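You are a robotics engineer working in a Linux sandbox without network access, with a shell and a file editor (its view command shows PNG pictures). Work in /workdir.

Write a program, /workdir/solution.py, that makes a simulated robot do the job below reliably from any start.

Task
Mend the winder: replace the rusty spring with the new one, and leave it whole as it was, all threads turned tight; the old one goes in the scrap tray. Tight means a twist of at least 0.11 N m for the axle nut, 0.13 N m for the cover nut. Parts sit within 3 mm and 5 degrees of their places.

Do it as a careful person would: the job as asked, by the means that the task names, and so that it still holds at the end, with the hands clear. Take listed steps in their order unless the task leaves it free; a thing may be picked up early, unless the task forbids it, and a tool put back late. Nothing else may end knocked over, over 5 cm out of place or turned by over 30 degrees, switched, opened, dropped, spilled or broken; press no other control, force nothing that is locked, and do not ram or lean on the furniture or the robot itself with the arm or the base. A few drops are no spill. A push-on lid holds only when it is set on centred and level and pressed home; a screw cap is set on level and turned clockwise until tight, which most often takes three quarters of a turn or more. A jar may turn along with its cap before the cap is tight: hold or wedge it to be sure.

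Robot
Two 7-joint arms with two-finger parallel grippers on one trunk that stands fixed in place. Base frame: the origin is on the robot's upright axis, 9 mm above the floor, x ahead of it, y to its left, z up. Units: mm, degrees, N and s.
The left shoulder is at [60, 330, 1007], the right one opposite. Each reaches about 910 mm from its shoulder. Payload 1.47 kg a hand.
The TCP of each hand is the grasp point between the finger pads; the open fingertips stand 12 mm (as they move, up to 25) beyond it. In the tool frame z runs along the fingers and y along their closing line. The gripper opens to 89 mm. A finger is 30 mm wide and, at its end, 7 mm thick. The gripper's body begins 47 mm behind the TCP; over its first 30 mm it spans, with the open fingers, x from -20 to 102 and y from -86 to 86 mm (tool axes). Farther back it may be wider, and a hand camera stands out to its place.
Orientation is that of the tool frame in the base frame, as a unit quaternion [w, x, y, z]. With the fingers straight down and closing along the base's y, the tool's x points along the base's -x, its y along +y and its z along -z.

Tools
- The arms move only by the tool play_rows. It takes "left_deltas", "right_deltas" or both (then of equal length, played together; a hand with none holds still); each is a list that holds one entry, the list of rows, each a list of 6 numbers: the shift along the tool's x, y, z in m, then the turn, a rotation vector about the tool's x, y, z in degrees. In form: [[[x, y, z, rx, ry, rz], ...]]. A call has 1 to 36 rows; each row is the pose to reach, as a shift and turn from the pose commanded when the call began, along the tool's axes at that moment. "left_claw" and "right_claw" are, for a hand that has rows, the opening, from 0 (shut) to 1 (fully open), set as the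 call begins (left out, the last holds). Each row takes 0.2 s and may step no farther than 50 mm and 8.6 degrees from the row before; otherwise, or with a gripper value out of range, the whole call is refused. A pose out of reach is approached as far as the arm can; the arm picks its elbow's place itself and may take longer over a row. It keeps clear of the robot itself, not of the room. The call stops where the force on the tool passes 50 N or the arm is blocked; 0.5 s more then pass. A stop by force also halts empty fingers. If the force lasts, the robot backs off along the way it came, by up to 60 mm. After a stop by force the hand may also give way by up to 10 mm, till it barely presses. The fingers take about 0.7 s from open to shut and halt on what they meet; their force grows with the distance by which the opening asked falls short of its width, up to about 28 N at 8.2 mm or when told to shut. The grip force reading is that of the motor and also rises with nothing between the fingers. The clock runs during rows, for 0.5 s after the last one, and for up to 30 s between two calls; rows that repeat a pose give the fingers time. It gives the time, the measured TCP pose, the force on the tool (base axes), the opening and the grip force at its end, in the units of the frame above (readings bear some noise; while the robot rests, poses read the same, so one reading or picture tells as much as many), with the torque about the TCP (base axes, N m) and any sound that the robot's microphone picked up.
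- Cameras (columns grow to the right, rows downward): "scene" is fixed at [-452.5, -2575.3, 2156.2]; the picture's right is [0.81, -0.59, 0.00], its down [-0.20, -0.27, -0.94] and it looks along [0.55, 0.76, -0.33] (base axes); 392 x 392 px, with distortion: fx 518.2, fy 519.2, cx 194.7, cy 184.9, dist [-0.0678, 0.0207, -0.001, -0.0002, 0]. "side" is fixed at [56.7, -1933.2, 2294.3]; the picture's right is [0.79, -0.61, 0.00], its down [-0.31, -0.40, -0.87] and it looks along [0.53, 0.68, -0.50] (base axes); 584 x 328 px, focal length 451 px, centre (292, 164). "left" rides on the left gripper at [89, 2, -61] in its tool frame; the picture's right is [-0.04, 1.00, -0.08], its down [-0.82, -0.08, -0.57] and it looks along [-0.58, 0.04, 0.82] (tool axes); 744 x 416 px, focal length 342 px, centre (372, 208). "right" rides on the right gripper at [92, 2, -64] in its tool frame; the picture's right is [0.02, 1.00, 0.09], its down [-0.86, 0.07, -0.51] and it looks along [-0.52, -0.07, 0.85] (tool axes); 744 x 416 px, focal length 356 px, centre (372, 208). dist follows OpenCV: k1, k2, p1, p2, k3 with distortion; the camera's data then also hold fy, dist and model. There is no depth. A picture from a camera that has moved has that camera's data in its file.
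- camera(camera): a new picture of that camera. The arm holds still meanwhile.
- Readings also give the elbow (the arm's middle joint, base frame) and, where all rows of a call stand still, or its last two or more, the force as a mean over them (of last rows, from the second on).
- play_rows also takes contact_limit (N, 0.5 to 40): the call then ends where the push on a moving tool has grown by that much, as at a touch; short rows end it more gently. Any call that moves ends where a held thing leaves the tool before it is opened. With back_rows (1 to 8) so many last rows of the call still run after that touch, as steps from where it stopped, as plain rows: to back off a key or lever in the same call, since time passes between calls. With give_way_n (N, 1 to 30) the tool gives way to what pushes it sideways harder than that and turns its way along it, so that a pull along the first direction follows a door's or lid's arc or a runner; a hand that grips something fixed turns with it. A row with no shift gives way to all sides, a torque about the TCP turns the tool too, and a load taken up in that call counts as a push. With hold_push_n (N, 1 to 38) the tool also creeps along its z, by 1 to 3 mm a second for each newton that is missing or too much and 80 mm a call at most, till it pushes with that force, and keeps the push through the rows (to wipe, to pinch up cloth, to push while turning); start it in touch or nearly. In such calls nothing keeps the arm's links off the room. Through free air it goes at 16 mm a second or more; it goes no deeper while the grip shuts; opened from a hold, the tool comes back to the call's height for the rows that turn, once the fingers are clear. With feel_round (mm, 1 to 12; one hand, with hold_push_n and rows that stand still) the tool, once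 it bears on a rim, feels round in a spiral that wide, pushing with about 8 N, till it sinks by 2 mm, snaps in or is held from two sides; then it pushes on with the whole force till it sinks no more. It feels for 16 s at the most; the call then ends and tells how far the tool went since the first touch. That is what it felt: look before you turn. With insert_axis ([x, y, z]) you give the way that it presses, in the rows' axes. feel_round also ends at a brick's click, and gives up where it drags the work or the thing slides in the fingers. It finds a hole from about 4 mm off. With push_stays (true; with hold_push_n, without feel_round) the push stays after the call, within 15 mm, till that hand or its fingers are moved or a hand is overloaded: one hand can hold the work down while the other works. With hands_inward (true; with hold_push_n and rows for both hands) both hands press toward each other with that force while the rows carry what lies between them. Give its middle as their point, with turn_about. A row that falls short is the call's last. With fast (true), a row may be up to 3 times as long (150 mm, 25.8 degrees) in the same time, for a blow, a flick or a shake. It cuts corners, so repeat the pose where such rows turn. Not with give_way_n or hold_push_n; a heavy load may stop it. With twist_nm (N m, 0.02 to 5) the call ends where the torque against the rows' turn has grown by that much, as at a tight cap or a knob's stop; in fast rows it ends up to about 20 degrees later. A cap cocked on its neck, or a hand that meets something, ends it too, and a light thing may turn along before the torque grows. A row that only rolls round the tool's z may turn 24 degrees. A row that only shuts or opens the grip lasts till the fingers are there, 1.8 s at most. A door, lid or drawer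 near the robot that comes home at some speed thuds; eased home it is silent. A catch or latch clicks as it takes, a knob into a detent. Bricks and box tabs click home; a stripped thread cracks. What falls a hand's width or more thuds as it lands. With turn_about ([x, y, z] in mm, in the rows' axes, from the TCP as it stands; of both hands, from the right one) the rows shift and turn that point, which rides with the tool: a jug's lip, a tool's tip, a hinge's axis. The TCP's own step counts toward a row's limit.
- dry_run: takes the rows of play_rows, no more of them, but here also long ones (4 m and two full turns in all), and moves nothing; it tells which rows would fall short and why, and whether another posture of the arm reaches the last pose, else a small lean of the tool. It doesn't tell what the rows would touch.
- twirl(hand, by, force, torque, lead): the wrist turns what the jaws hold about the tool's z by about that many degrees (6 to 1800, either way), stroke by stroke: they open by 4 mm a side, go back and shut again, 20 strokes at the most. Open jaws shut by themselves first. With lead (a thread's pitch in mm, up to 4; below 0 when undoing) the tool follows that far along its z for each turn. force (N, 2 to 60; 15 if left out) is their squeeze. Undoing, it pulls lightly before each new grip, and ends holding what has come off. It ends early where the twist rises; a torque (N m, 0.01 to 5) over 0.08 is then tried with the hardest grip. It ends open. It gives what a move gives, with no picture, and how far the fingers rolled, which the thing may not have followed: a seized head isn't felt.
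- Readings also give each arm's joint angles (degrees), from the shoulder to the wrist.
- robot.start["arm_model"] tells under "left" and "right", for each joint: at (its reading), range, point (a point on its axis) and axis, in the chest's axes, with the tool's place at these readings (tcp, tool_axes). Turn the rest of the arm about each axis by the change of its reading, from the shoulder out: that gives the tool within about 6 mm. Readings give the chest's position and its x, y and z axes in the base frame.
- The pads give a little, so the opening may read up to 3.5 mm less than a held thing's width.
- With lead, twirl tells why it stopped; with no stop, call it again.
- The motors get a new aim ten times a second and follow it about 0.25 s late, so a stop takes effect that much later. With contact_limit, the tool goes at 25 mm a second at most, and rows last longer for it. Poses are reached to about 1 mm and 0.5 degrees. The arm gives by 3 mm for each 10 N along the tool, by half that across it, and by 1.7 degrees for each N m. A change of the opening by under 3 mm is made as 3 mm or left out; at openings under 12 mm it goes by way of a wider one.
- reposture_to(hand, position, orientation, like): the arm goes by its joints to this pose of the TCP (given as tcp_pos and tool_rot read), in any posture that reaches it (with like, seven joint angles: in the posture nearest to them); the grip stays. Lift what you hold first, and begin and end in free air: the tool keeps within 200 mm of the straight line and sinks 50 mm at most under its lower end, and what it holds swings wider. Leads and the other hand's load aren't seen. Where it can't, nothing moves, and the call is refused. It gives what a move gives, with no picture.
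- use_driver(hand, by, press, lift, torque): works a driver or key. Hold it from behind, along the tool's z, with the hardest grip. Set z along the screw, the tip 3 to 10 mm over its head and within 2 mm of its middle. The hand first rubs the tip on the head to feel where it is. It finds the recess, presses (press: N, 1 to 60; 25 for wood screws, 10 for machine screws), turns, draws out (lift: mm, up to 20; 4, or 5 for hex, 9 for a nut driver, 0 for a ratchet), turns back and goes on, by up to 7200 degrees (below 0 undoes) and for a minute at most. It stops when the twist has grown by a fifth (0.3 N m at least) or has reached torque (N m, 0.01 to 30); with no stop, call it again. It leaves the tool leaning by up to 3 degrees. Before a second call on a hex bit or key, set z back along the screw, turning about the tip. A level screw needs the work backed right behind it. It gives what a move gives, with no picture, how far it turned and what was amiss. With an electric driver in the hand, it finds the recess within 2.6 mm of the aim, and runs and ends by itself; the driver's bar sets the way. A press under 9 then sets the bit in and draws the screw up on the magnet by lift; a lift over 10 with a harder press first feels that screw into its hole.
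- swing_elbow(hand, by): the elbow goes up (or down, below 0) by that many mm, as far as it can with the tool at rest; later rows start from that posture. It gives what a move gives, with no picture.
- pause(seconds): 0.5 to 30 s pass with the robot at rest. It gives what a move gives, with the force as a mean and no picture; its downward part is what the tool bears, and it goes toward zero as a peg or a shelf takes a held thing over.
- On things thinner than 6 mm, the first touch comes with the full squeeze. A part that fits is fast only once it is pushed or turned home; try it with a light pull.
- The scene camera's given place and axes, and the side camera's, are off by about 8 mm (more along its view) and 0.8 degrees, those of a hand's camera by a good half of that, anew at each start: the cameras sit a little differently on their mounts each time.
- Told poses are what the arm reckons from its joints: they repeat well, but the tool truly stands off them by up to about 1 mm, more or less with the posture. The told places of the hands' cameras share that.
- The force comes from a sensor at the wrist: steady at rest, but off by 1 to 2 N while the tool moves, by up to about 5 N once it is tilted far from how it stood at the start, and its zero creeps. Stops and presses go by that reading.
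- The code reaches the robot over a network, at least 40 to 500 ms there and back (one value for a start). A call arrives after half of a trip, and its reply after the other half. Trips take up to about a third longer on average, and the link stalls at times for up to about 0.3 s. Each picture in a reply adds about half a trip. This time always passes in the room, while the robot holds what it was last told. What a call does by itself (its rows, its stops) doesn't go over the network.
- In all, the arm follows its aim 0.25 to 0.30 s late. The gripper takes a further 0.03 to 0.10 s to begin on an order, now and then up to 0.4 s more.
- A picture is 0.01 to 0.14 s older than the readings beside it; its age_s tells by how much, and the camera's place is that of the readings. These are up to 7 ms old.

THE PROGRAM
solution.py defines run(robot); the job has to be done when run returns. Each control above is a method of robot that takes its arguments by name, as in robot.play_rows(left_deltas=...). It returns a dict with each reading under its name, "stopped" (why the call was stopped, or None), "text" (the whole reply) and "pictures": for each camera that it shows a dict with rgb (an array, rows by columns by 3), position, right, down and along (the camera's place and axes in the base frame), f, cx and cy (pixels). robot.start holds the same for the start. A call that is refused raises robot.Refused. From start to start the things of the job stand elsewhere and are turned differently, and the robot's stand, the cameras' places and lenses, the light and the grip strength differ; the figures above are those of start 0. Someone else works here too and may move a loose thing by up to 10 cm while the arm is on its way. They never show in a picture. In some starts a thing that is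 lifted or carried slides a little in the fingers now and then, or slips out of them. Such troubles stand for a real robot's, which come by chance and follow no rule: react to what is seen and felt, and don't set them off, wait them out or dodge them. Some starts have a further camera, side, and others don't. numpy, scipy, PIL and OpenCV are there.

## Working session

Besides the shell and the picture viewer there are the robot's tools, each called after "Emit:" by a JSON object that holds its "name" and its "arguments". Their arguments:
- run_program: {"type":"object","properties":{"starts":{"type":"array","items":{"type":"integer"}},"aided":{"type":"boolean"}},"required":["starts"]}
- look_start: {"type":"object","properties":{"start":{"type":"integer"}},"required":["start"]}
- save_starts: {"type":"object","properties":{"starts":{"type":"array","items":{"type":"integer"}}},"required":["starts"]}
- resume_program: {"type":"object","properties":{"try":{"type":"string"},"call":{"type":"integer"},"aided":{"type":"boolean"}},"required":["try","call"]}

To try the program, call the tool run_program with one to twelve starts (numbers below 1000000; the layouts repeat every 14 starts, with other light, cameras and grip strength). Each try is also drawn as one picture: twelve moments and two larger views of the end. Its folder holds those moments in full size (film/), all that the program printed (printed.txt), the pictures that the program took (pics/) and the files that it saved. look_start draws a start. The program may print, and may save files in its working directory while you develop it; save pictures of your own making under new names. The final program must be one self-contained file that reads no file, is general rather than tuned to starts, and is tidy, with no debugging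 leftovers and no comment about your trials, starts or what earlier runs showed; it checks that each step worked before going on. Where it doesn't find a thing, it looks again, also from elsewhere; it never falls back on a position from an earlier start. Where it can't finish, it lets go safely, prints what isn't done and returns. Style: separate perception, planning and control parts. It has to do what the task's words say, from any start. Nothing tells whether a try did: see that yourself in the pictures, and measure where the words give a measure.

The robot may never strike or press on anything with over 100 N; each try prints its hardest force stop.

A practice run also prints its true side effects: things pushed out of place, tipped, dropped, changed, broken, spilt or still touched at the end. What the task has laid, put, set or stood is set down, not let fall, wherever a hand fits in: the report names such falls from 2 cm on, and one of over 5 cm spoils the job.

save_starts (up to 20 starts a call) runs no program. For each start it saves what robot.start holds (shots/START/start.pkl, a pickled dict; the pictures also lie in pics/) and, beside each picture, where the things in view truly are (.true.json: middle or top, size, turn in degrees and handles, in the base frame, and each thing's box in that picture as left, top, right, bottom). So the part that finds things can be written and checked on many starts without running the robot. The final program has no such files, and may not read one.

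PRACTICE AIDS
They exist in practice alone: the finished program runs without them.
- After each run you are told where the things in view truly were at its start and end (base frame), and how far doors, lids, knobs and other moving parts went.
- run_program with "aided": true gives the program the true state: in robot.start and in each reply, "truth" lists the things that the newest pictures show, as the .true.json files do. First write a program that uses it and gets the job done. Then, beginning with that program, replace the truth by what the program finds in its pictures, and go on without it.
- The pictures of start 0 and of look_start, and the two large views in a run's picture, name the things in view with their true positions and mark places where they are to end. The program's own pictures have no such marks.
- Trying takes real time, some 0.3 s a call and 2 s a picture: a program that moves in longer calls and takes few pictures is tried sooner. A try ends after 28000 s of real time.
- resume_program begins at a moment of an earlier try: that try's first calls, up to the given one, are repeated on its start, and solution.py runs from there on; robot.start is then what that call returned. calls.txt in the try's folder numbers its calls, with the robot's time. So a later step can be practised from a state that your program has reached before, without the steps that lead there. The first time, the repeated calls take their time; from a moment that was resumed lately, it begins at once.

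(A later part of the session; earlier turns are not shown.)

```bash
cd /workdir && cat src/g_job.py | tail -n +361
```

```text
    def shove(self, part, plan):
        """Moves a part with the shut fingertips of the nearest arm that has a plan; tells whether one had."""
        for arm in sorted(self.arms, key=lambda one: apart(part.pose.p, one.reach.shoulder)):
            shove = plan(arm.reach, self.obstacles(part), part.kind, part.pose)
            if shove is not None:
                self.go(arm, shove.start.at_height(max(self.clear_height(arm), shove.start.p[2] + 15)), 0)
                met = arm.slide(shove.start.p - UP * 5 * shove.on_top, gentle=9)
                self.avoid(arm)
                if not met:
                    arm.slide(shove.start.p + shove.way)
                elif shove.on_top and arm.pose.p[2] < shove.start.p[2] + 5:
                    arm.drag(shove.way)
                arm.slide(arm.aim.at_height(self.clear_height(arm)).p, limit=10)
                return True
        return False

    def pick_loose(self, part, arms, least_tilt=0):
        """Picks a loose part up with whichever of the arms takes it best; returns that arm."""
        if part.kind.drums and part.pose.lean > TOPPLED:
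            if not self.shove(part, plan_righting) and self.is_beside_reel(part):
                self.dig_out(part)
            raise Mishap(f"the {part.kind.name} lay on its side")
        grips = {arm: self.best_grip(arm, part, least_tilt) for arm in arms}
        able = [arm for arm in arms if grips[arm] is not None]
        if not able:
            raise Failure(f"the {part.kind.name} is out of reach")
        arm = min(able, key=lambda one: grips[one].cost + 12 * (one is not self.main))
        if grips[arm].room < 2 and part is not self.cover and self.shove(part, plan_freeing):
            raise Mishap(f"the fingers had no room round the {part.kind.name}")
        if grips[arm].room < 0 and part.kind.thread and self.is_beside_reel(part):
            self.dig_out(part)
            raise Mishap(f"the {part.kind.name} lay in the housing")
        self.pick(arm, part, grips[arm].yaw, grips[arm].tilt)
        return arm

    def fetch(self, arm, part, tilt):
        """Gets a loose part into a hand with this tilt, by way of a free spot if need be."""
        grip = self.best_grip(arm, part, tilt)
        if grip is None or grip.tilt != tilt or grip.cost > tilt + 40 or part.pose.lean > 1:
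            self.park(self.pick_loose(part, self.arms))
            self.find(part)
        self.pick_loose(part, [arm], tilt)

    def carry_pose(self, arm, foot, yaw=None):
        return carrying(arm.aim, arm.aim @ arm.hold, foot, yaw)

    def lay_down(self, arm, foot, yaw):
        """Stands the held part on a point and lets go once it is borne."""
        goal = self.carry_pose(arm, foot, yaw)
        self.go(arm, goal.at_height(self.clear_height(arm, goal)))
        touched = arm.slide(goal.raised(-5).p, limit=2.5, gentle=9)
        held = arm.pose @ arm.hold
        self.board.bare &= ~self.board.under(arm.part.kind.solid(held))
        if not touched or arm.pose.p[2] > goal.p[2] + 9:
            raise Mishap(f"the {arm.part.kind.name} found no footing")
        self.release(arm, Pose.level(held.p, held.yaw).at_height(foot[2]))

    def release(self, arm, pose):
        part, arm.part = arm.part, None
        part.pose = pose
        arm.grip(part.kind.width + 2 * FINGER_ROOM)
        arm.move(arm.aim.at_height(self.clear_height(arm)))

    def free_cells(self, part):
        """Maps of where the board is free for a part: as last seen, and as far as all else is known."""
        taken = self.board.under(self.winder @ HOUSING_BULK, self.tray @ TRAY,
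                                 *[other.kind.solid(other.pose) for other in self.parts if other is not part])
        return self.board.bare & ~taken, self.board.wood & ~taken

    def park(self, arm):
        """Lays the held part on a free spot, from which the main arm can take it upright."""
        part = arm.part
        later = [other.kind for other in [*self.stack, self.old] if other is not part and self.is_seated(other)]
        toward = self.tray.p if part is self.old else arm.aim.p
        possible = arm.reach.covers(part.kind, self.board.points, arm.aim.lean if arm.aim.lean > 8 else 0)
        handy = possible & self.main.reach.covers(part.kind, self.board.points, 0)
        for free, reachable in itertools.product(self.free_cells(part), (handy, possible)):
            foot = plan_spot(self.board, free, reachable, part.kind, later, (arm.aim @ arm.hold).yaw, toward)
            if foot is not None:
                self.lay_down(arm, foot, arm.reach.bearing(foot) if arm.aim.lean > 8 else arm.aim.yaw)
                return
        raise Mishap(f"there is no room for the {part.kind.name}")

    def tumble(self, nut):
        """Takes a nut that stands on its head and lays it on its side, from where it can be tipped upright."""
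        arm = self.main
        self.fetch(arm, nut, 0)
        goal = plan_tumble(self.board, self.free_cells(nut)[1], arm.reach, self.obstacles(nut), nut.kind, arm.hold)
        if goal is None:
            raise Mishap(f"there is no room to turn the {nut.kind.name} over")
        self.go(arm, Pose(goal.p, tool_axes(goal.yaw, 0)).raised(95))
        arm.move(goal.raised(95))
        arm.slide(goal.raised(-4).p, gentle=8)
        nut.kind, nut.pose, arm.part = OVERTURNED[nut.kind], arm.pose @ arm.hold, None
        arm.grip(nut.kind.width + 2 * FINGER_ROOM)
        self.untwist(arm)

    def dig_out(self, nut):
        """Gets a nut out of the housing by taking the reel off for the while."""
        steps = [(f"take off the {part.kind.name}", self.remove, (part,)) for part in (self.reel, nut)]
        if self.is_seated(self.new):
            steps.append(("fit the reel", self.install, (self.reel,)))
        for step in steps:
            self.attempt(*step)

    # ---- taking apart

    def remove(self, part):
        self.find(part)
        if not self.is_seated(part):
            if (part.pose.p[2] == self.level and apart(part.pose.p, self.tray.p) > 60
                    and apart(part.pose.p, self.winder @ (MIDDLE, 0, 0)) > 95):
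                return
            arm = self.pick_loose(part, self.arms)
        elif part.kind.thread:
            arm = self.unscrew(part)
        else:
            arm = self.main
            self.pick(arm, part, self.square_yaw, self.seat_tilt(part))
        self.park(arm)

    def stroke(self, nut):
        stroke = plan_stroke(self.main.reach, nut.kind, self.seat(nut).p)
        if stroke is None:
            raise Failure(f"the {nut.kind.name} is out of reach")
        return stroke

    def seat_tilt(self, part):
        """The tilt with which the main arm holds a part at its seat."""
        if part.kind.thread:
            return self.stroke(part).tilt
        tilt = self.main.reach.least_tilt(part.kind, self.seat(part).p, self.square_yaw)
        if tilt is None:
            raise Failure("the winder is out of reach")
        return tilt

    def unscrew(self, nut):
        """Turns a nut off its thread, stroke by stroke, and lifts it clear."""
        arm, kind, thread, stroke = self.main, nut.kind, nut.kind.thread, self.stroke(nut)
        self.straddle(arm, nut, stroke.middle, stroke.tilt)
        pivot, height = arm.aim.inverse() @ nut.pose.p, arm.aim.p[2]
        for count in range(1, math.ceil((thread.turns + 3) * 360 / stroke.angle)):
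            axis = arm.aim @ pivot
            arm.swing(axis, stroke.low - arm.aim.yaw, height - arm.aim.p[2], gap=kind.width + 2 * FINGER_ROOM)
            if count * stroke.angle / 360 < thread.turns + 0.3:
                arm.swing(axis, stroke.angle, thread.lead(stroke.angle), gap=0)
            elif self.draw_off(arm, nut, axis, stroke):
                arm.swing(axis, stroke.middle - arm.aim.yaw, 8, pace=12)
                return arm
            if not arm.holds(kind):
                break
        arm.swing(axis, stroke.middle - arm.aim.yaw, gap=kind.width + 2 * FINGER_ROOM)
        raise Mishap(f"the {kind.name} does not come off")

    def draw_off(self, arm, nut, axis, stroke):
        """Makes a stroke that ends with a light pull; tells whether the nut came away.

        A nut that jams at the start of its thread is turned in a little, which frees it for the next stroke.
        """
        thread, loose = nut.kind.thread, nut.kind.width + 2 * FINGER_ROOM
        height = arm.aim.p[2] + thread.length
        arm.swing(axis, stroke.angle - 50, thread.lead(stroke.angle - 50), gap=0, twist_nm=JAM_TORQUE)
        arm.grip(loose)
        arm.move(arm.aim.at_height(height))
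        free_force = self.close_on(arm, nut)
        nut.pose = self.seat(nut).raised(thread.length)
        self.take(arm, nut)
        for angle, rise in ((20, 0.5), (10, 1.2), (10, 1.8), (10, 3)):
            jammed = arm.swing(axis, angle, rise, pace=8, twist_nm=JAM_TORQUE)
            if jammed or arm.force[2] < free_force[2] - 1.6:
                break
        else:
            return True
        arm.part = None
        arm.move(arm.aim.at_height(height))
        if jammed:
            arm.swing(axis, stroke.middle - arm.aim.yaw, gap=loose)
            arm.grip(0)
            arm.swing(axis, -30)
        return False

    # ---- the old spring

    def scrap(self, spring):
        """Lays the rusty spring in the tray."""
        if self.is_in_tray(spring):
            return
        self.find(spring)
        arm = min(self.arms, key=lambda one: apart(self.tray.p, one.reach.shoulder))
        tilt = arm.reach.least_tilt(spring.kind, self.tray.p, self.tray_yaw(arm))
        if tilt is None:
            raise Failure("the scrap tray is out of reach")
        self.fetch(arm, spring, tilt)
        self.go(arm, self.carry_pose(arm, self.tray.p + UP * 36, self.tray_yaw(arm)))
        if not shows_tray(self.check_hold(arm), self.tray):
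            raise Mishap("the tray is no longer where it was")
        self.lay_down(arm, self.tray @ (0, 0, TRAY_FLOOR), self.tray_yaw(arm))
        if not self.is_in_tray(spring):
            raise Mishap("the rusty spring is not to be seen in the tray")

    def is_in_tray(self, spring):
        view = self.find_tray().without_fingers()
        marks = round_marks(view, spring.kind, self.tray @ (0, 0, TRAY_FLOOR), 28)
        return any(score > 0.45 for score, _ in marks)

    def tray_yaw(self, arm):
        bearing = arm.reach.bearing(self.tray.p)
        return bearing + wrapped(self.tray.yaw - bearing, 90)

    # ---- building up

    def install(self, part):
        self.find(part)
        if part.kind.on_head:
            self.tumble(part)
            raise Mishap(f"the {part.kind.name} stood on its head")
        if not self.is_seated(part):
            self.fetch(self.main, part, self.seat_tilt(part))
            self.put_on(part)
        elif part.kind.thread:
            stroke = self.stroke(part)
            self.straddle(self.main, part, stroke.middle, stroke.tilt)
            self.screw(part, 0)
        self.check_home(part)

    def check_home(self, part):
        seat = self.seat(part)
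        aside = math.copysign(110, (self.winder @ (MIDDLE, 0, 0))[1] - seat.p[1])
        view = self.view_of(seat.p + (-20, aside, 0), 220, self.main) or self.view_of(self.winder.p, 260, self.main)
        self.check_winder(view)
        rise = measure_rise(view, part.kind, self.seat(part))
        if rise is None or rise > 2.5:
            raise Mishap(f"the {part.kind.name} is not home")

    def over_seat(self, arm, height):
        """The tool's pose that holds its part so high over that part's seat."""
        part, seat = arm.part, self.seat(arm.part)
        if part is self.cover:
            return seat.raised(height) @ arm.hold.inverse()
        yaw = self.stroke(part).middle if part.kind.thread else self.square_yaw
        return self.carry_pose(arm, seat.p + UP * height, yaw)

    def put_on(self, part):
        """Lowers the held part over its pin: a nut to the start of its thread, others right home."""
        arm, kind = self.main, part.kind
        self.go(arm, self.over_seat(arm, max(kind.entry + 10, 57 - part.seat[2])))
        view = self.check_hold(arm)
        if part is not self.cover:
            self.check_winder(view)
        for height in (5, 3):
            arm.move(self.over_seat(arm, kind.entry + height))
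        bottom, free_force = self.over_seat(arm, kind.thread.length if kind.thread else 0).p[2], arm.force
        for feel in (4, 4, 5) if kind.thread else (0, 3, 4, 5):
            if kind.thread or self.lower(arm, bottom) > 2.5:
                arm.press(feel)
            if arm.pose.p[2] < bottom + (1.5 if kind.thread else 2.5):
                break
        else:
            self.draw_up(arm, free_force)
            raise Mishap(f"the {kind.name} does not go on")
        part.pose, arm.part = self.seat(part), None
        arm.stand_off(kind.width + 22)
        if kind.thread:
            self.screw(part, kind.thread.turns - 0.5)
        else:
            arm.move(arm.aim.at_height(self.clear_height(arm)))

    @staticmethod
    def lower(arm, bottom):
        """Goes down till the held part is borne; returns how far the tool then is above the height bottom."""
        arm.slide(arm.aim.at_height(bottom - 3).p, gentle=6)
        return arm.pose.p[2] - bottom

    def screw(self, nut, free_turns):
        """Turns a nut, which the fingers are round, down and tight; briskly for the first free_turns."""
        arm, kind, thread, stroke = self.main, nut.kind, nut.kind.thread, self.stroke(nut)
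        axis, loose = self.seat(nut).p, kind.width + STROKE_ROOM
        arm.move(grasp(kind, axis, stroke.middle, stroke.tilt))
        turned, tight, margins = 0.0, False, list(TORQUE_MARGINS)
        while not tight and margins and turned < (thread.turns + 3) * 360:
            brisk = turned + stroke.angle < free_turns * 360
            angle = stroke.angle if brisk else min(stroke.angle, 240)
            lead = thread.lead(angle)
            start = grasp(kind, axis + UP * lead, stroke.high, stroke.tilt)
            arm.swing(axis, stroke.high - arm.aim.yaw, start.p[2] - arm.aim.p[2], gap=loose)
            stopped = arm.swing(axis, -angle, -lead, gap=0, pace=22 if brisk else 7, twist_nm=0.1)
            turned += stroke.high - arm.aim.yaw + 10 * stopped
            if not arm.holds(kind):
                break
            loaded = arm.twist(axis)
            arm.grip(loose)
            if stopped or loaded - arm.twist(axis) > 0.08:
                twist = self.tighten(arm, nut, stroke, thread.tight + margins[0])
                tight = twist >= thread.tight + margins[0]
                margins = margins[1:] if twist > 0.08 else margins
        arm.grip(loose)
        arm.swing(axis, stroke.middle - arm.aim.yaw)
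        if not tight:
            raise Mishap(f"the {kind.name} does not come tight")

    def tighten(self, arm, nut, stroke, torque):
        """Takes a fresh grip and turns on in small steps, up to a torque; returns the most that the nut bore.

        Pads that slip on the nut's corners take hold again on its flats.
        """
        axis, half = self.seat(nut).p, min(27.0, stroke.angle / 2)
        yaws, free_twists = stroke.middle + np.array([-half, 0, half]), []
        for yaw in yaws:  # the sensor's zero changes with the hand's pose
            arm.swing(axis, yaw - arm.aim.yaw)
            arm.move(grasp(nut.kind, axis, yaw, stroke.tilt))
            free_twists.append(arm.twist(axis))
        free_force = self.close_on(arm, nut)
        most, first_gap = 0.0, arm.gap
        for count in range(int(2 * half / 3)):
            arm.play([arm.aim.swung(-3, axis)] * 3)
            most = max(most, arm.twist(axis) - np.interp(arm.aim.yaw, yaws, free_twists))
            turns_freely = count >= 4 and most < 0.05 and abs(arm.gap - first_gap) < 0.5
            if most >= torque or turns_freely:
                break
            arm.relieve(free_force, 3)
        return most


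def run(robot):
    left_undone = Job(robot).mend()
    if left_undone:
        print("Not done: " + "; ".join(left_undone) + ".")
    else:
        print("The winder is mended and the rusty spring is in the scrap tray.")
```

```bash
cd /workdir && cat src/a_base.py src/b_shapes.py src/e_plan.py
```

```text
"""Mend the winder: swap its rusty spring for the new one and scrap the old one.

The arm nearer to the winder takes it apart and builds it up again; the other arm
fetches and delivers what lies beyond the first one's reach. Units: mm, degrees, N, N m.
"""
import contextlib
import copy
import itertools
import math
from dataclasses import dataclass, replace

import cv2
import numpy as np
from scipy.spatial.transform import Rotation

# ======================================================================================
# Geometry
# ======================================================================================

UP = np.array([0.0, 0.0, 1.0])


def rotation(vector):
    """The matrix of a rotation vector in degrees."""
    return cv2.Rodrigues(np.radians(np.asarray(vector, float)))[0]


def rotation_vector(matrix):
    return Rotation.from_matrix(matrix).as_rotvec(degrees=True)


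def tipping(axis):
    """The shortest rotation that takes the vertical to an axis."""
    return Rotation.from_quat([*np.cross(UP, axis), 1 + axis[2] + 1e-9]).as_matrix()


def heading(vector):
    return math.degrees(math.atan2(vector[1], vector[0]))


def wrapped(angle, period=360.0):
    return (angle + period / 2) % period - period / 2


def apart(a, b):
    """The level distance between points."""
    return np.linalg.norm(np.asarray(a)[..., :2] - np.asarray(b)[..., :2], axis=-1)


def beside(point, a, b):
    """The level distance of a point from the straight way between two others."""
    way = (b - a) * (1, 1, 0)
    return apart(point, a + way * np.clip((point - a) @ way / max(way @ way, 1e-6), 0, 1))


class Pose:
    """A frame, given by its origin p and its axes R."""

    def __init__(self, p=(0, 0, 0), R=None):
        self.p = np.array(p, float)
        self.R = np.eye(3) if R is None else R

    @staticmethod
    def level(p, yaw):
        return Pose(p, rotation(UP * yaw))

    def __matmul__(self, other):
        """Takes a pose or points out of this frame."""
        if isinstance(other, Pose):
            return Pose(self @ other.p, self.R @ other.R)
        return np.asarray(other, float) @ self.R.T + self.p

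    def inverse(self):
        return Pose(-self.p @ self.R, self.R.T)

    def shifted(self, by):
        return Pose(self.p + by, self.R)

    def raised(self, by):
        return self.shifted(UP * by)

    def at_height(self, z):
        return self.raised(z - self.p[2])

    def nudged(self, by):
        """Shifted by by[:3] and turned about its origin by by[3:]."""
        return Pose(self.p + by[:3], rotation(by[3:]) @ self.R)

    def toward(self, other):
        """The nudge that leads to another pose."""
        return np.r_[other.p - self.p, rotation_vector(other.R @ self.R.T)]

    def swung(self, angle, about):
        """Turned about the vertical through a point."""
        turn = rotation(UP * angle)
        return Pose(about + turn @ (self.p - about), turn @ self.R)

    @property
    def axis(self):
        return self.R[:, 2]

    @property
    def yaw(self):
        return heading(self.R[:, 0])

    @property
    def lean(self):
        """The angle between the frame's z and the vertical."""
        return math.degrees(math.acos(min(1.0, abs(self.R[2, 2]))))


# ======================================================================================
# Shapes of the things
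# ======================================================================================
# An outline lists points on a thing's edges, one to a row: place (3), tangent (3),
# outward direction (3), shade (1 where the thing is lighter than what lies beyond the
# edge, -1 darker, 0 either) and foot (1 where the edge shows only from its own side).


def outline_rows(points, tangents, outward, shade, foot):
    ones = np.ones((len(points), 1))
    return np.hstack([points, tangents * ones, outward * ones, shade * ones, foot * ones])


def line(a, b, outward, shade=0, spacing=4.0):
    a, b = np.array(a, float), np.array(b, float)
    length = np.linalg.norm(b - a)
    points = np.linspace(a, b, max(4, round(length / spacing)))
    return outline_rows(points, (b - a) / length, np.array(outward, float), shade, 0)


def ring(radius, z, shade=0, foot=0, centre=(0, 0)):
    angles = np.linspace(0, 2 * math.pi, round(14 + 2 * radius), endpoint=False)
    outward = np.stack([np.cos(angles), np.sin(angles), 0 * angles], axis=1)
    return outline_rows(outward * radius + [*centre, z], np.cross(UP, outward), outward, shade, foot)


def rectangle(a, b, z, shade=0, x=0.0, corner=3.0):
    return np.vstack([edge for s in (1, -1) for edge in (
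        line((x + s * a, corner - b, z), (x + s * a, b - corner, z), (s, 0, 0), shade),
        line((x + corner - a, s * b, z), (x + a - corner, s * b, z), (0, s, 0), shade))])


def drum(radius, foot, top, bore):
    return np.vstack([ring(radius, top), ring(radius, foot, foot=1), ring(bore, top, -1)])


def turned_outline(drums, eye):
    """The edges of a stack of drums, each as (radius, foot, top), that show from the point eye."""
    side = np.cross(UP, eye) / apart(eye, (0, 0))
    edges = np.vstack([ring(radius, z) for radius, *ends in drums for z in ends]
                      + [line(s * radius * side + UP * (foot + 1), s * radius * side + UP * (top - 1), s * side, 0, 1)
                         for radius, foot, top in drums for s in (1, -1)])
    rays = edges[:, None, :3] + np.arange(1.0, 20.0)[:, None] * eye / np.linalg.norm(eye)
    hidden = [(apart(rays, (0, 0)) < radius - 0.1) & (abs(2 * rays[..., 2] - foot - top) < top - foot - 0.2)
              for radius, foot, top in drums]
    return edges[~np.any(hidden, axis=(0, 2))]


def fingertip(gap):
    """How far the fingertips stand beyond the TCP at this opening."""
    return math.sqrt(55.0 ** 2 - (gap / 2 - 8.9) ** 2) - 29.55


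def finger_boxes(gap, margin=0.0):
    """Boxes round the fingers and their knuckles in the tool frame, each as its three ranges."""
    tip, pad = fingertip(gap), gap / 2 - margin
    sizes = [(16.2 + margin, pad + 8 + 2 * margin, tip - 45, tip + margin), (19, pad + 32, tip - 75, tip - 36)]
    return [((-x, x), sorted((s * pad, s * y)), (z0, z1)) for x, y, z0, z1 in sizes for s in (1, -1)]


def finger_outline(gap):
    """The edges of the fingers as the hand's camera sees them, in the tool frame."""
    tip, edges = fingertip(gap) - 0.6, []
    for s in (1, -1):
        pad, back = s * gap / 2, s * (gap / 2 + 6.72)
        edges += [
            line((-14.3, pad, tip - 34), (-14.3, pad, tip - 4), (-1, 0, 0), -1, 2),
            line((-12, pad, tip - 0.5), (12, pad, tip - 0.5), (0, 0, 1), -1, 2),
            line((16.2, pad + 2 * s, tip - 1.75), (16.2, back - 1.2 * s, tip - 1.75), (0, 0, 1), -1, 0.6),
            line((16.2, back, tip - 16), (16.2, back, tip - 4.5), (0, s, 0), -1, 1.5)]
    return np.vstack(edges)


@dataclass(frozen=True)
class Thread:
    pitch: float
    turns: float
    tight: float  # the least twist that counts as tight

    @property
    def length(self):
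        return self.pitch * self.turns

    def lead(self, angle):
        return self.pitch * angle / 360


@dataclass(frozen=True, eq=False)
class Kind:
    """A kind of part. Its frame lies in its foot, on the axis by which it is gripped."""
    name: str
    outline: np.ndarray
    height: float
    width: float  # where the fingers take it
    tips: float  # the height of the fingertips in that grip
    entry: float  # the height over its seat at which its pin goes in
    face: tuple  # inner radius, outer radius and height of the face that marks it
    tint: tuple  # the least and the most tint of that face
    thread: Thread = None
    drums: tuple = ()  # the collar and the knob of a nut, which may come to lie on its side
    on_head: bool = False

    @property
    def radius(self):
        return apart(self.outline, (0, 0)).max()

    def solid(self, pose, margin=1.5):
        """Points that span the part, with a margin."""
        rim = self.outline[:, :3] + margin * self.outline[:, 6:9]
        return pose @ np.vstack([rim + UP * margin, rim * [1, 1, 0] - UP * margin])

    def stood_on_head(self):
        (collar, _, neck), (knob, _, top), bore = *self.drums, self.face[0]
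        outline = np.vstack([ring(bore, top, -1), ring(collar, top), ring(knob, top - neck), ring(knob, 0, foot=1)])
        return replace(self, outline=outline, face=(bore, knob, top - neck), drums=(), on_head=True)


# The winder's frame lies on the board under the axle, with x along the housing.
MIDDLE = 22.0
STUDS = ((-40.0, -41.0), (84.0, 41.0))
ROLLERS = ((72.0, -31.0), (72.0, 1.0))
WINDER_HEIGHT = 59.0
HOUSING_RIM = np.vstack([rectangle(74.8, 53.8, 15.7, 1, MIDDLE, 5), rectangle(72.1, 51.1, 15.7, -1, MIDDLE, 5)])
POSTS = [((0, 0), 4, 50), *[(stud, 5, 47) for stud in STUDS], *[(roller, 7, 29) for roller in ROLLERS]]
CHOCKS = [*[((x, y), (10, 5.5)) for x in (-28, 72) for y in (-60.5, 60.5)],
          *[((x, 0), (5.5, 12)) for x in (-59.5, 103.5)]]
HOUSING_BULK = np.vstack(
    [HOUSING_RIM[:, :3] - UP * depth for depth in (0, 7)]
    + [rectangle(*size, 10, corner=0)[:, :3] + (*centre, 0) for centre, size in CHOCKS]
    + [ring(radius, z, centre=centre)[:, :3] for centre, radius, top in POSTS for z in np.linspace(10, top, 4)])
COVER_RIM = rectangle(75, 54, 23, 1, MIDDLE)
COVER_TOP = np.vstack([COVER_RIM, ring(21, 41.5), ring(21, 23, foot=1)])

COVER = Kind("cover", np.vstack([COVER_TOP] + [ring(3.15, 23, -1, centre=stud) for stud in STUDS]),
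             height=43, width=42, tips=26, entry=11, face=(21, 21, 41.5), tint=((-0.32, 0.11, -0.1), (0.0, 0.6, 1.0)))
COVER_NUT = Kind("cover nut", drum(9.65, 3.5, 12, 2.65), height=12, width=19.5, tips=2, entry=8,
                 face=(2.65, 9.65, 12), tint=((-0.6, 0.0, -3.0), (0.1, 0.9, -0.6)), thread=Thread(0.8, 5.4, 0.13),
                 drums=((6.9, 0, 3.5), (9.65, 3.5, 12)))
AXLE_NUT = Kind("axle nut", drum(11.5, 3, 11, 3.05), height=11, width=23, tips=2, entry=8,
                face=(3.05, 11.5, 11), tint=((-0.4, 0.15, -1.2), (-0.04, 0.9, 1.0)), thread=Thread(1.0, 6.0, 0.11),
                drums=((8.2, 0, 3), (11.5, 3, 11)))
REEL = Kind("reel", np.vstack([drum(15.2, 15, 26, 4.3), ring(44, 15), ring(46, 0, foot=1)]),
            height=26, width=30, tips=17, entry=34,
            face=(15.2, 44, 15), tint=((-0.3, 0.08, -1.3), (0.0, 0.5, 0.1)))
NEW_SPRING = Kind("new spring", drum(25.6, 0, 11.8, 4.25), height=12, width=51, tips=2, entry=46,
                  face=(4.25, 25.6, 11.8), tint=((-0.4, 0.2, -0.9), (-0.1, 0.9, 0.5)))
RUSTY_SPRING = Kind("rusty spring", NEW_SPRING.outline, height=12, width=51, tips=2, entry=46,
                    face=NEW_SPRING.face, tint=((-0.06, -0.5, -1.8), (0.55, 0.35, -0.3)))

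OVERTURNED = {nut: nut.stood_on_head() for nut in (COVER_NUT, AXLE_NUT)}
OVERTURNED.update({overturned: nut for nut, overturned in OVERTURNED.items()})
TOPPLED = 42.0  # the lean beyond which a nut lies on its side

TRAY = np.vstack([ring(9, z, centre=(x, y))[:, :3] for x in (-38.5, 38.5) for y in (-38.5, 38.5) for z in (0, 23)])
TRAY_RIM = np.vstack([rectangle(46, 46, z) for z in (8, 16, 24)])[:, :3]
TRAY_REDNESS = 0.4
TRAY_FLOOR = 4.0
BOARD_THICKNESS = 15.0


def closed_outline(eye):
    """The edges of the cover on its housing from the point eye; a wall seen at a glance shows only by its foot."""
    outline = COVER_TOP.copy()
    rim = outline[:len(COVER_RIM)]
    sight = eye - rim[:, :3]
    slant = (sight * rim[:, 6:9]).sum(1) / np.linalg.norm(sight, axis=1)
    rim[(slant > 0) & (slant < 0.14), 2] = -16
    return outline


# ======================================================================================
# Planning
# ======================================================================================

TILTS = (0, 15, 20, 25, 30, 35, 40, 45)
FINGER_ROOM = 4.5  # between an open finger and the part
STROKE_ROOM = 7.5  # how far the fingers open to go back round a nut
HAND_BODY = ((-22, 115), (-86, 86), (-120, -47))


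def tool_axes(yaw, tilt):
    """Fingers down with the camera toward yaw, their tips leaning that way by tilt."""
    return rotation(UP * yaw) @ rotation((0, -tilt, 0)) @ np.diag([1.0, -1.0, -1.0])


def grasp(kind, foot, yaw, tilt):
    """The tool's pose for gripping an upright part; a tilted finger holds it by its low corner."""
    sin, cos = math.sin(math.radians(tilt)), math.cos(math.radians(tilt))
    behind = min(15 * cos, 3 * cos / max(sin, 1e-6))
    corner = Pose.level(foot, yaw) @ (-behind, 0, kind.tips - sin)
    axes = tool_axes(yaw, tilt)
    return Pose(corner - axes @ (-15, 0, fingertip(kind.width)), axes)


def grasp_askew(kind, pose, yaw, tilt):
    """The same grip on a part that may lean."""
    return Pose(pose.p, tipping(pose.axis)) @ grasp(kind, (0, 0, 0), yaw, tilt)


def poke(point, yaw, tilt):
    """The tool's pose that has the lowest part of its shut fingertips on a point."""
    axes = tool_axes(yaw, tilt)
    return Pose(point - axes @ (-15 * (tilt > 0), 0, fingertip(0)), axes)


class Reach:
    """Where an arm can put its tool."""
    ARM, HAND, WRIST_OFFSET = 640.0, 246.8, 76.0

    def __init__(self, shoulder):
        self.shoulder = shoulder

    def bearing(self, point):
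        return heading(point - self.shoulder)

    def spare(self, tool):
        """How much of the arm's length is left at this pose; below 0 it is out of reach."""
        x, y, z = (tool @ (0, 0, -self.HAND) - self.shoulder) @ tool.R
        return self.ARM - math.hypot(z, math.hypot(x, y) - self.WRIST_OFFSET)

    def has(self, tool, lift=0.0):
        return self.spare(tool) > 0 and self.spare(tool.raised(lift)) > 0

    def suits(self, tool):
        """Whether the hand can come down to this pose, with the wrist off its stops."""
        outward = rotation(UP * self.bearing(tool.p))[:, 0]
        return abs(tool.yaw) < 150 and tool.axis[2] < -0.6 and tool.axis @ outward > -0.2 and self.has(tool, 60)

    def least_tilt(self, kind, foot, yaw, lift=60.0):
        """The least tilt at which a part can be gripped there and lifted, or None."""
        return next((tilt for tilt in TILTS if self.has(grasp(kind, foot, yaw, tilt), lift)), None)

    def covers(self, kind, feet, tilt):
        """Which of these points of one level are in easy reach for a part held with that tilt."""
        ahead = [(self.shoulder[0] + distance, self.shoulder[1], feet[..., 2].max()) for distance in range(400, 950, 5)]
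        farthest = max(foot for foot in ahead if self.has(grasp(kind, foot, 0, tilt), 60))
        return apart(feet, self.shoulder) < apart(farthest, self.shoulder) - 10

    def station(self, distance, yaw, tilt):
        """A pose just under the shoulder's height; yaw counts toward the robot's middle."""
        yaw = -math.copysign(1, self.shoulder[1]) * yaw
        return Pose(Pose.level(self.shoulder, yaw) @ (distance, 0, -30), tool_axes(yaw, tilt))

    def rest(self):
        return self.station(560, 0, 0)

    def lookouts(self):
        return [self.station(distance, yaw, 22) for distance in (620, 540, 700) for yaw in (18, 40, -5)]

    def viewpoint(self, lens, target, distance, aside=0.0, least_tilt=20):
        """A pose from which the camera, mounted at lens, looks down on the target."""
        for tilt in range(least_tilt, 61, 5):
            axes = tool_axes(self.bearing(target) + aside, tilt)
            tool = Pose(target - axes @ (lens @ (0, -0.08 * distance, distance)), axes)
            if self.has(tool):
                return tool
        return None


@dataclass
class Stroke:
    """How a nut is turned: with this tilt, between these two yaws of the tool."""
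    tilt: float
    low: float
    high: float

    @property
    def middle(self):
        return (self.low + self.high) / 2

    @property
    def angle(self):
        return self.high - self.low


def plan_stroke(reach, kind, foot):
    """The most upright grip that leaves room for a useful stroke, or None."""
    if reach.has(grasp(kind, foot, 0, 0), 30):
        return Stroke(0, -150, 150)
    bearing = reach.bearing(foot)
    for wanted, tilt in itertools.product((55, 40, 25), TILTS[1:]):
        for half in range(70, wanted - 1, -5):
            if all(reach.has(grasp(kind, foot, bearing + yaw, tilt), 20) for yaw in (-half, 0, half)):
                return Stroke(tilt, bearing - half, bearing + half)
    return None


def nearby(obstacles, point):
    distances = apart(obstacles, point)
    return obstacles[distances < distances.min() + 130]


def clearance(tool, gap, obstacles, floor):
    """The room round the open hand: to the nearest obstacle point, or below 0 where it dips under the floor."""
    ribs = [((-14, 14), sorted((s * gap / 2, s * (gap / 2 + 12))), (-20, fingertip(gap) - 8)) for s in (1, -1)]
    boxes = np.array([*finger_boxes(gap), *ribs, HAND_BODY])
    lowest = min((tool @ list(itertools.product(*box)))[:, 2].min() for box in boxes)
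    if lowest < floor - 0.5:
        return lowest - floor
    local = (tool.inverse() @ obstacles)[:, None]
    return np.maximum(boxes[..., 0] - local, local - boxes[..., 1]).max(2).min()


@dataclass
class Grip:
    cost: float
    yaw: float
    tilt: float
    room: float


def plan_grip(reach, obstacles, floor, kind, pose, liked_yaw, least_tilt):
    """The best way to grip a loose part: upright, with room for the fingers and near a yaw. Or None."""
    grips, obstacles = [], nearby(obstacles, pose.p)
    for turn, tilt in itertools.product(range(-180, 180, 10), TILTS):
        yaw = wrapped(liked_yaw + turn)
        tool = grasp_askew(kind, pose, yaw, tilt)
        if tilt >= least_tilt and reach.suits(tool):
            room = clearance(tool, kind.width + 2 * FINGER_ROOM, obstacles, floor)
            grips.append(Grip((tilt + tool.lean) / 2 + abs(turn) / 10 + max(0.0, 6 - room) ** 2, yaw, tilt, room))
    return min(grips, key=lambda grip: grip.cost, default=None)


@dataclass
class Shove:
    """A level stroke of the shut fingertips, against a part or bearing on its top."""
    start: Pose
    way: np.ndarray
    on_top: bool


def free_ways(obstacles, kind, pose, distances):
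    """The level shifts by which a round part can slide without meeting anything."""
    middle = pose @ (UP * kind.height / 2)
    obstacles = obstacles[obstacles[:, 2] > kind.solid(pose, 0)[:, 2].min() + 3]
    least = np.minimum(apart(obstacles, middle) - 1, kind.radius + 1)
    ways = [rotation(UP * bearing) @ (distance, 0, 0) for distance in distances for bearing in range(0, 360, 15)]
    return [way for way in ways if all((apart(obstacles, middle + way * k / 8) > least).all() for k in range(9))]


def plan_shove(reach, obstacles, point, way, on_top):
    """The most upright shove from a point that leaves the fingers room, or None."""
    obstacles = nearby(obstacles, point)
    for tilt, ahead, aside, turn in itertools.product(TILTS[::2], (0, 11, -11), (0, 5, -5), range(90, 450, 15)):
        tool = poke(point, heading(way) + turn, tilt) @ Pose((0 if tilt else ahead, aside, 0))
        if reach.suits(tool) and all(clearance(tool.shifted(way * k / 4), 0, obstacles, 0) > 1 for k in range(5)):
            return Shove(tool, way, on_top)
    return None


def plan_righting(reach, obstacles, kind, pose):
    """A shove that tips a lying nut onto its collar, or else pushes it, low down, to where it may be. Or None."""
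    for way in sorted(free_ways(obstacles, kind, pose, [16]), key=lambda way: way @ pose.axis):
        along = way / np.linalg.norm(way)
        height = kind.radius * (0.5 if along @ pose.axis < -0.6 else -0.4)
        start = pose @ (UP * kind.height / 2) + UP * height - 30 * along
        shove = plan_shove(reach, obstacles, start, 42 * along, False)
        if shove is not None:
            return shove
    return None


def plan_freeing(reach, obstacles, kind, pose):
    """A shove that drags a part by its top to where the fingers have room round it, or None."""
    ways = free_ways(obstacles, kind, pose, (15, 30, 45))
    for way in sorted(ways, key=lambda way: -min(kind.radius + 25, apart(obstacles, pose.p + way).min()))[:20]:
        shove = plan_shove(reach, obstacles, pose @ (UP * kind.height), way, True)
        grip = shove and plan_grip(reach, obstacles, 0, kind, pose.shifted(way), 0, 0)
        if grip and grip.room > 3:
            return shove
    return None


def footprint(kind, yaw):
    """The cells of the board's map that a part and the fingers round it need."""
    steps = np.arange(-42, 43) * BoardMap.CELL
    x, y = np.meshgrid(steps, steps)
    if kind is COVER:
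        along, across, _ = np.moveaxis(np.stack([x, y, 0 * x], axis=-1) @ rotation(UP * yaw), -1, 0)
        return ((abs(along - MIDDLE) < 75 + 12) & (abs(across) < 54 + 12)).astype(np.uint8)
    return (np.hypot(x, y) < max(kind.radius + 12, kind.width / 2 + 24)).astype(np.uint8)


def plan_spot(board, free, reachable, kind, later, yaw, toward):
    """A spot for a part among the free and reachable cells of the board and near a point, or None.

    Room is left for the larger ones among the kinds that are to be laid down later.
    """
    free = free.astype(np.uint8)
    larger = sorted((other for other in later if other.radius > kind.radius + 5), key=lambda other: -other.radius)
    for each in larger + [kind]:
        needed = footprint(each, yaw)
        fits = (cv2.erode(free, needed, borderValue=0) > 0) & reachable
        if not fits.any():
            continue
        distances = apart(board.points, toward if each is kind else board.centre)
        cell = np.unravel_index(np.where(fits, distances, np.inf).argmin(), fits.shape)
        if each is kind:
            return board.points[cell].copy()
        taken = np.zeros_like(free)
        taken[cell] = 1
        free[cv2.dilate(taken, needed[::-1, ::-1]) > 0] = 0
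    return None


def plan_tumble(board, free, reach, obstacles, kind, hold):
    """The tool's pose that lays a held nut on its side at the near edge of the board, or None."""
    reachable = reach.covers(kind, board.points, 0)
    for aside in sorted(range(0, 500, 30), key=lambda aside: abs(aside - 350)):
        toward = reach.shoulder - (0, math.copysign(aside, reach.shoulder[1]), 0)
        foot = plan_spot(board, free, reachable, NEW_SPRING, [], 0, toward)
        if foot is not None:
            axes = tool_axes(reach.bearing(foot), 78)
            tool = Pose(foot + UP * 17 - axes @ (hold @ (UP * kind.height / 2)), axes)
            if clearance(tool, OPEN, obstacles, 0) > 5:
                return tool
    return None


def carrying(tool, held, foot, yaw=None):
    """The tool's pose, at this yaw, that stands the held part upright on foot.

    held is the part's pose while the tool is at tool.
    """
    turn = tipping(held.axis).T
    upright = Pose(foot + turn @ (tool.p - held.p), turn @ tool.R)
    return upright if yaw is None else upright.swung(yaw - upright.yaw, foot)
```

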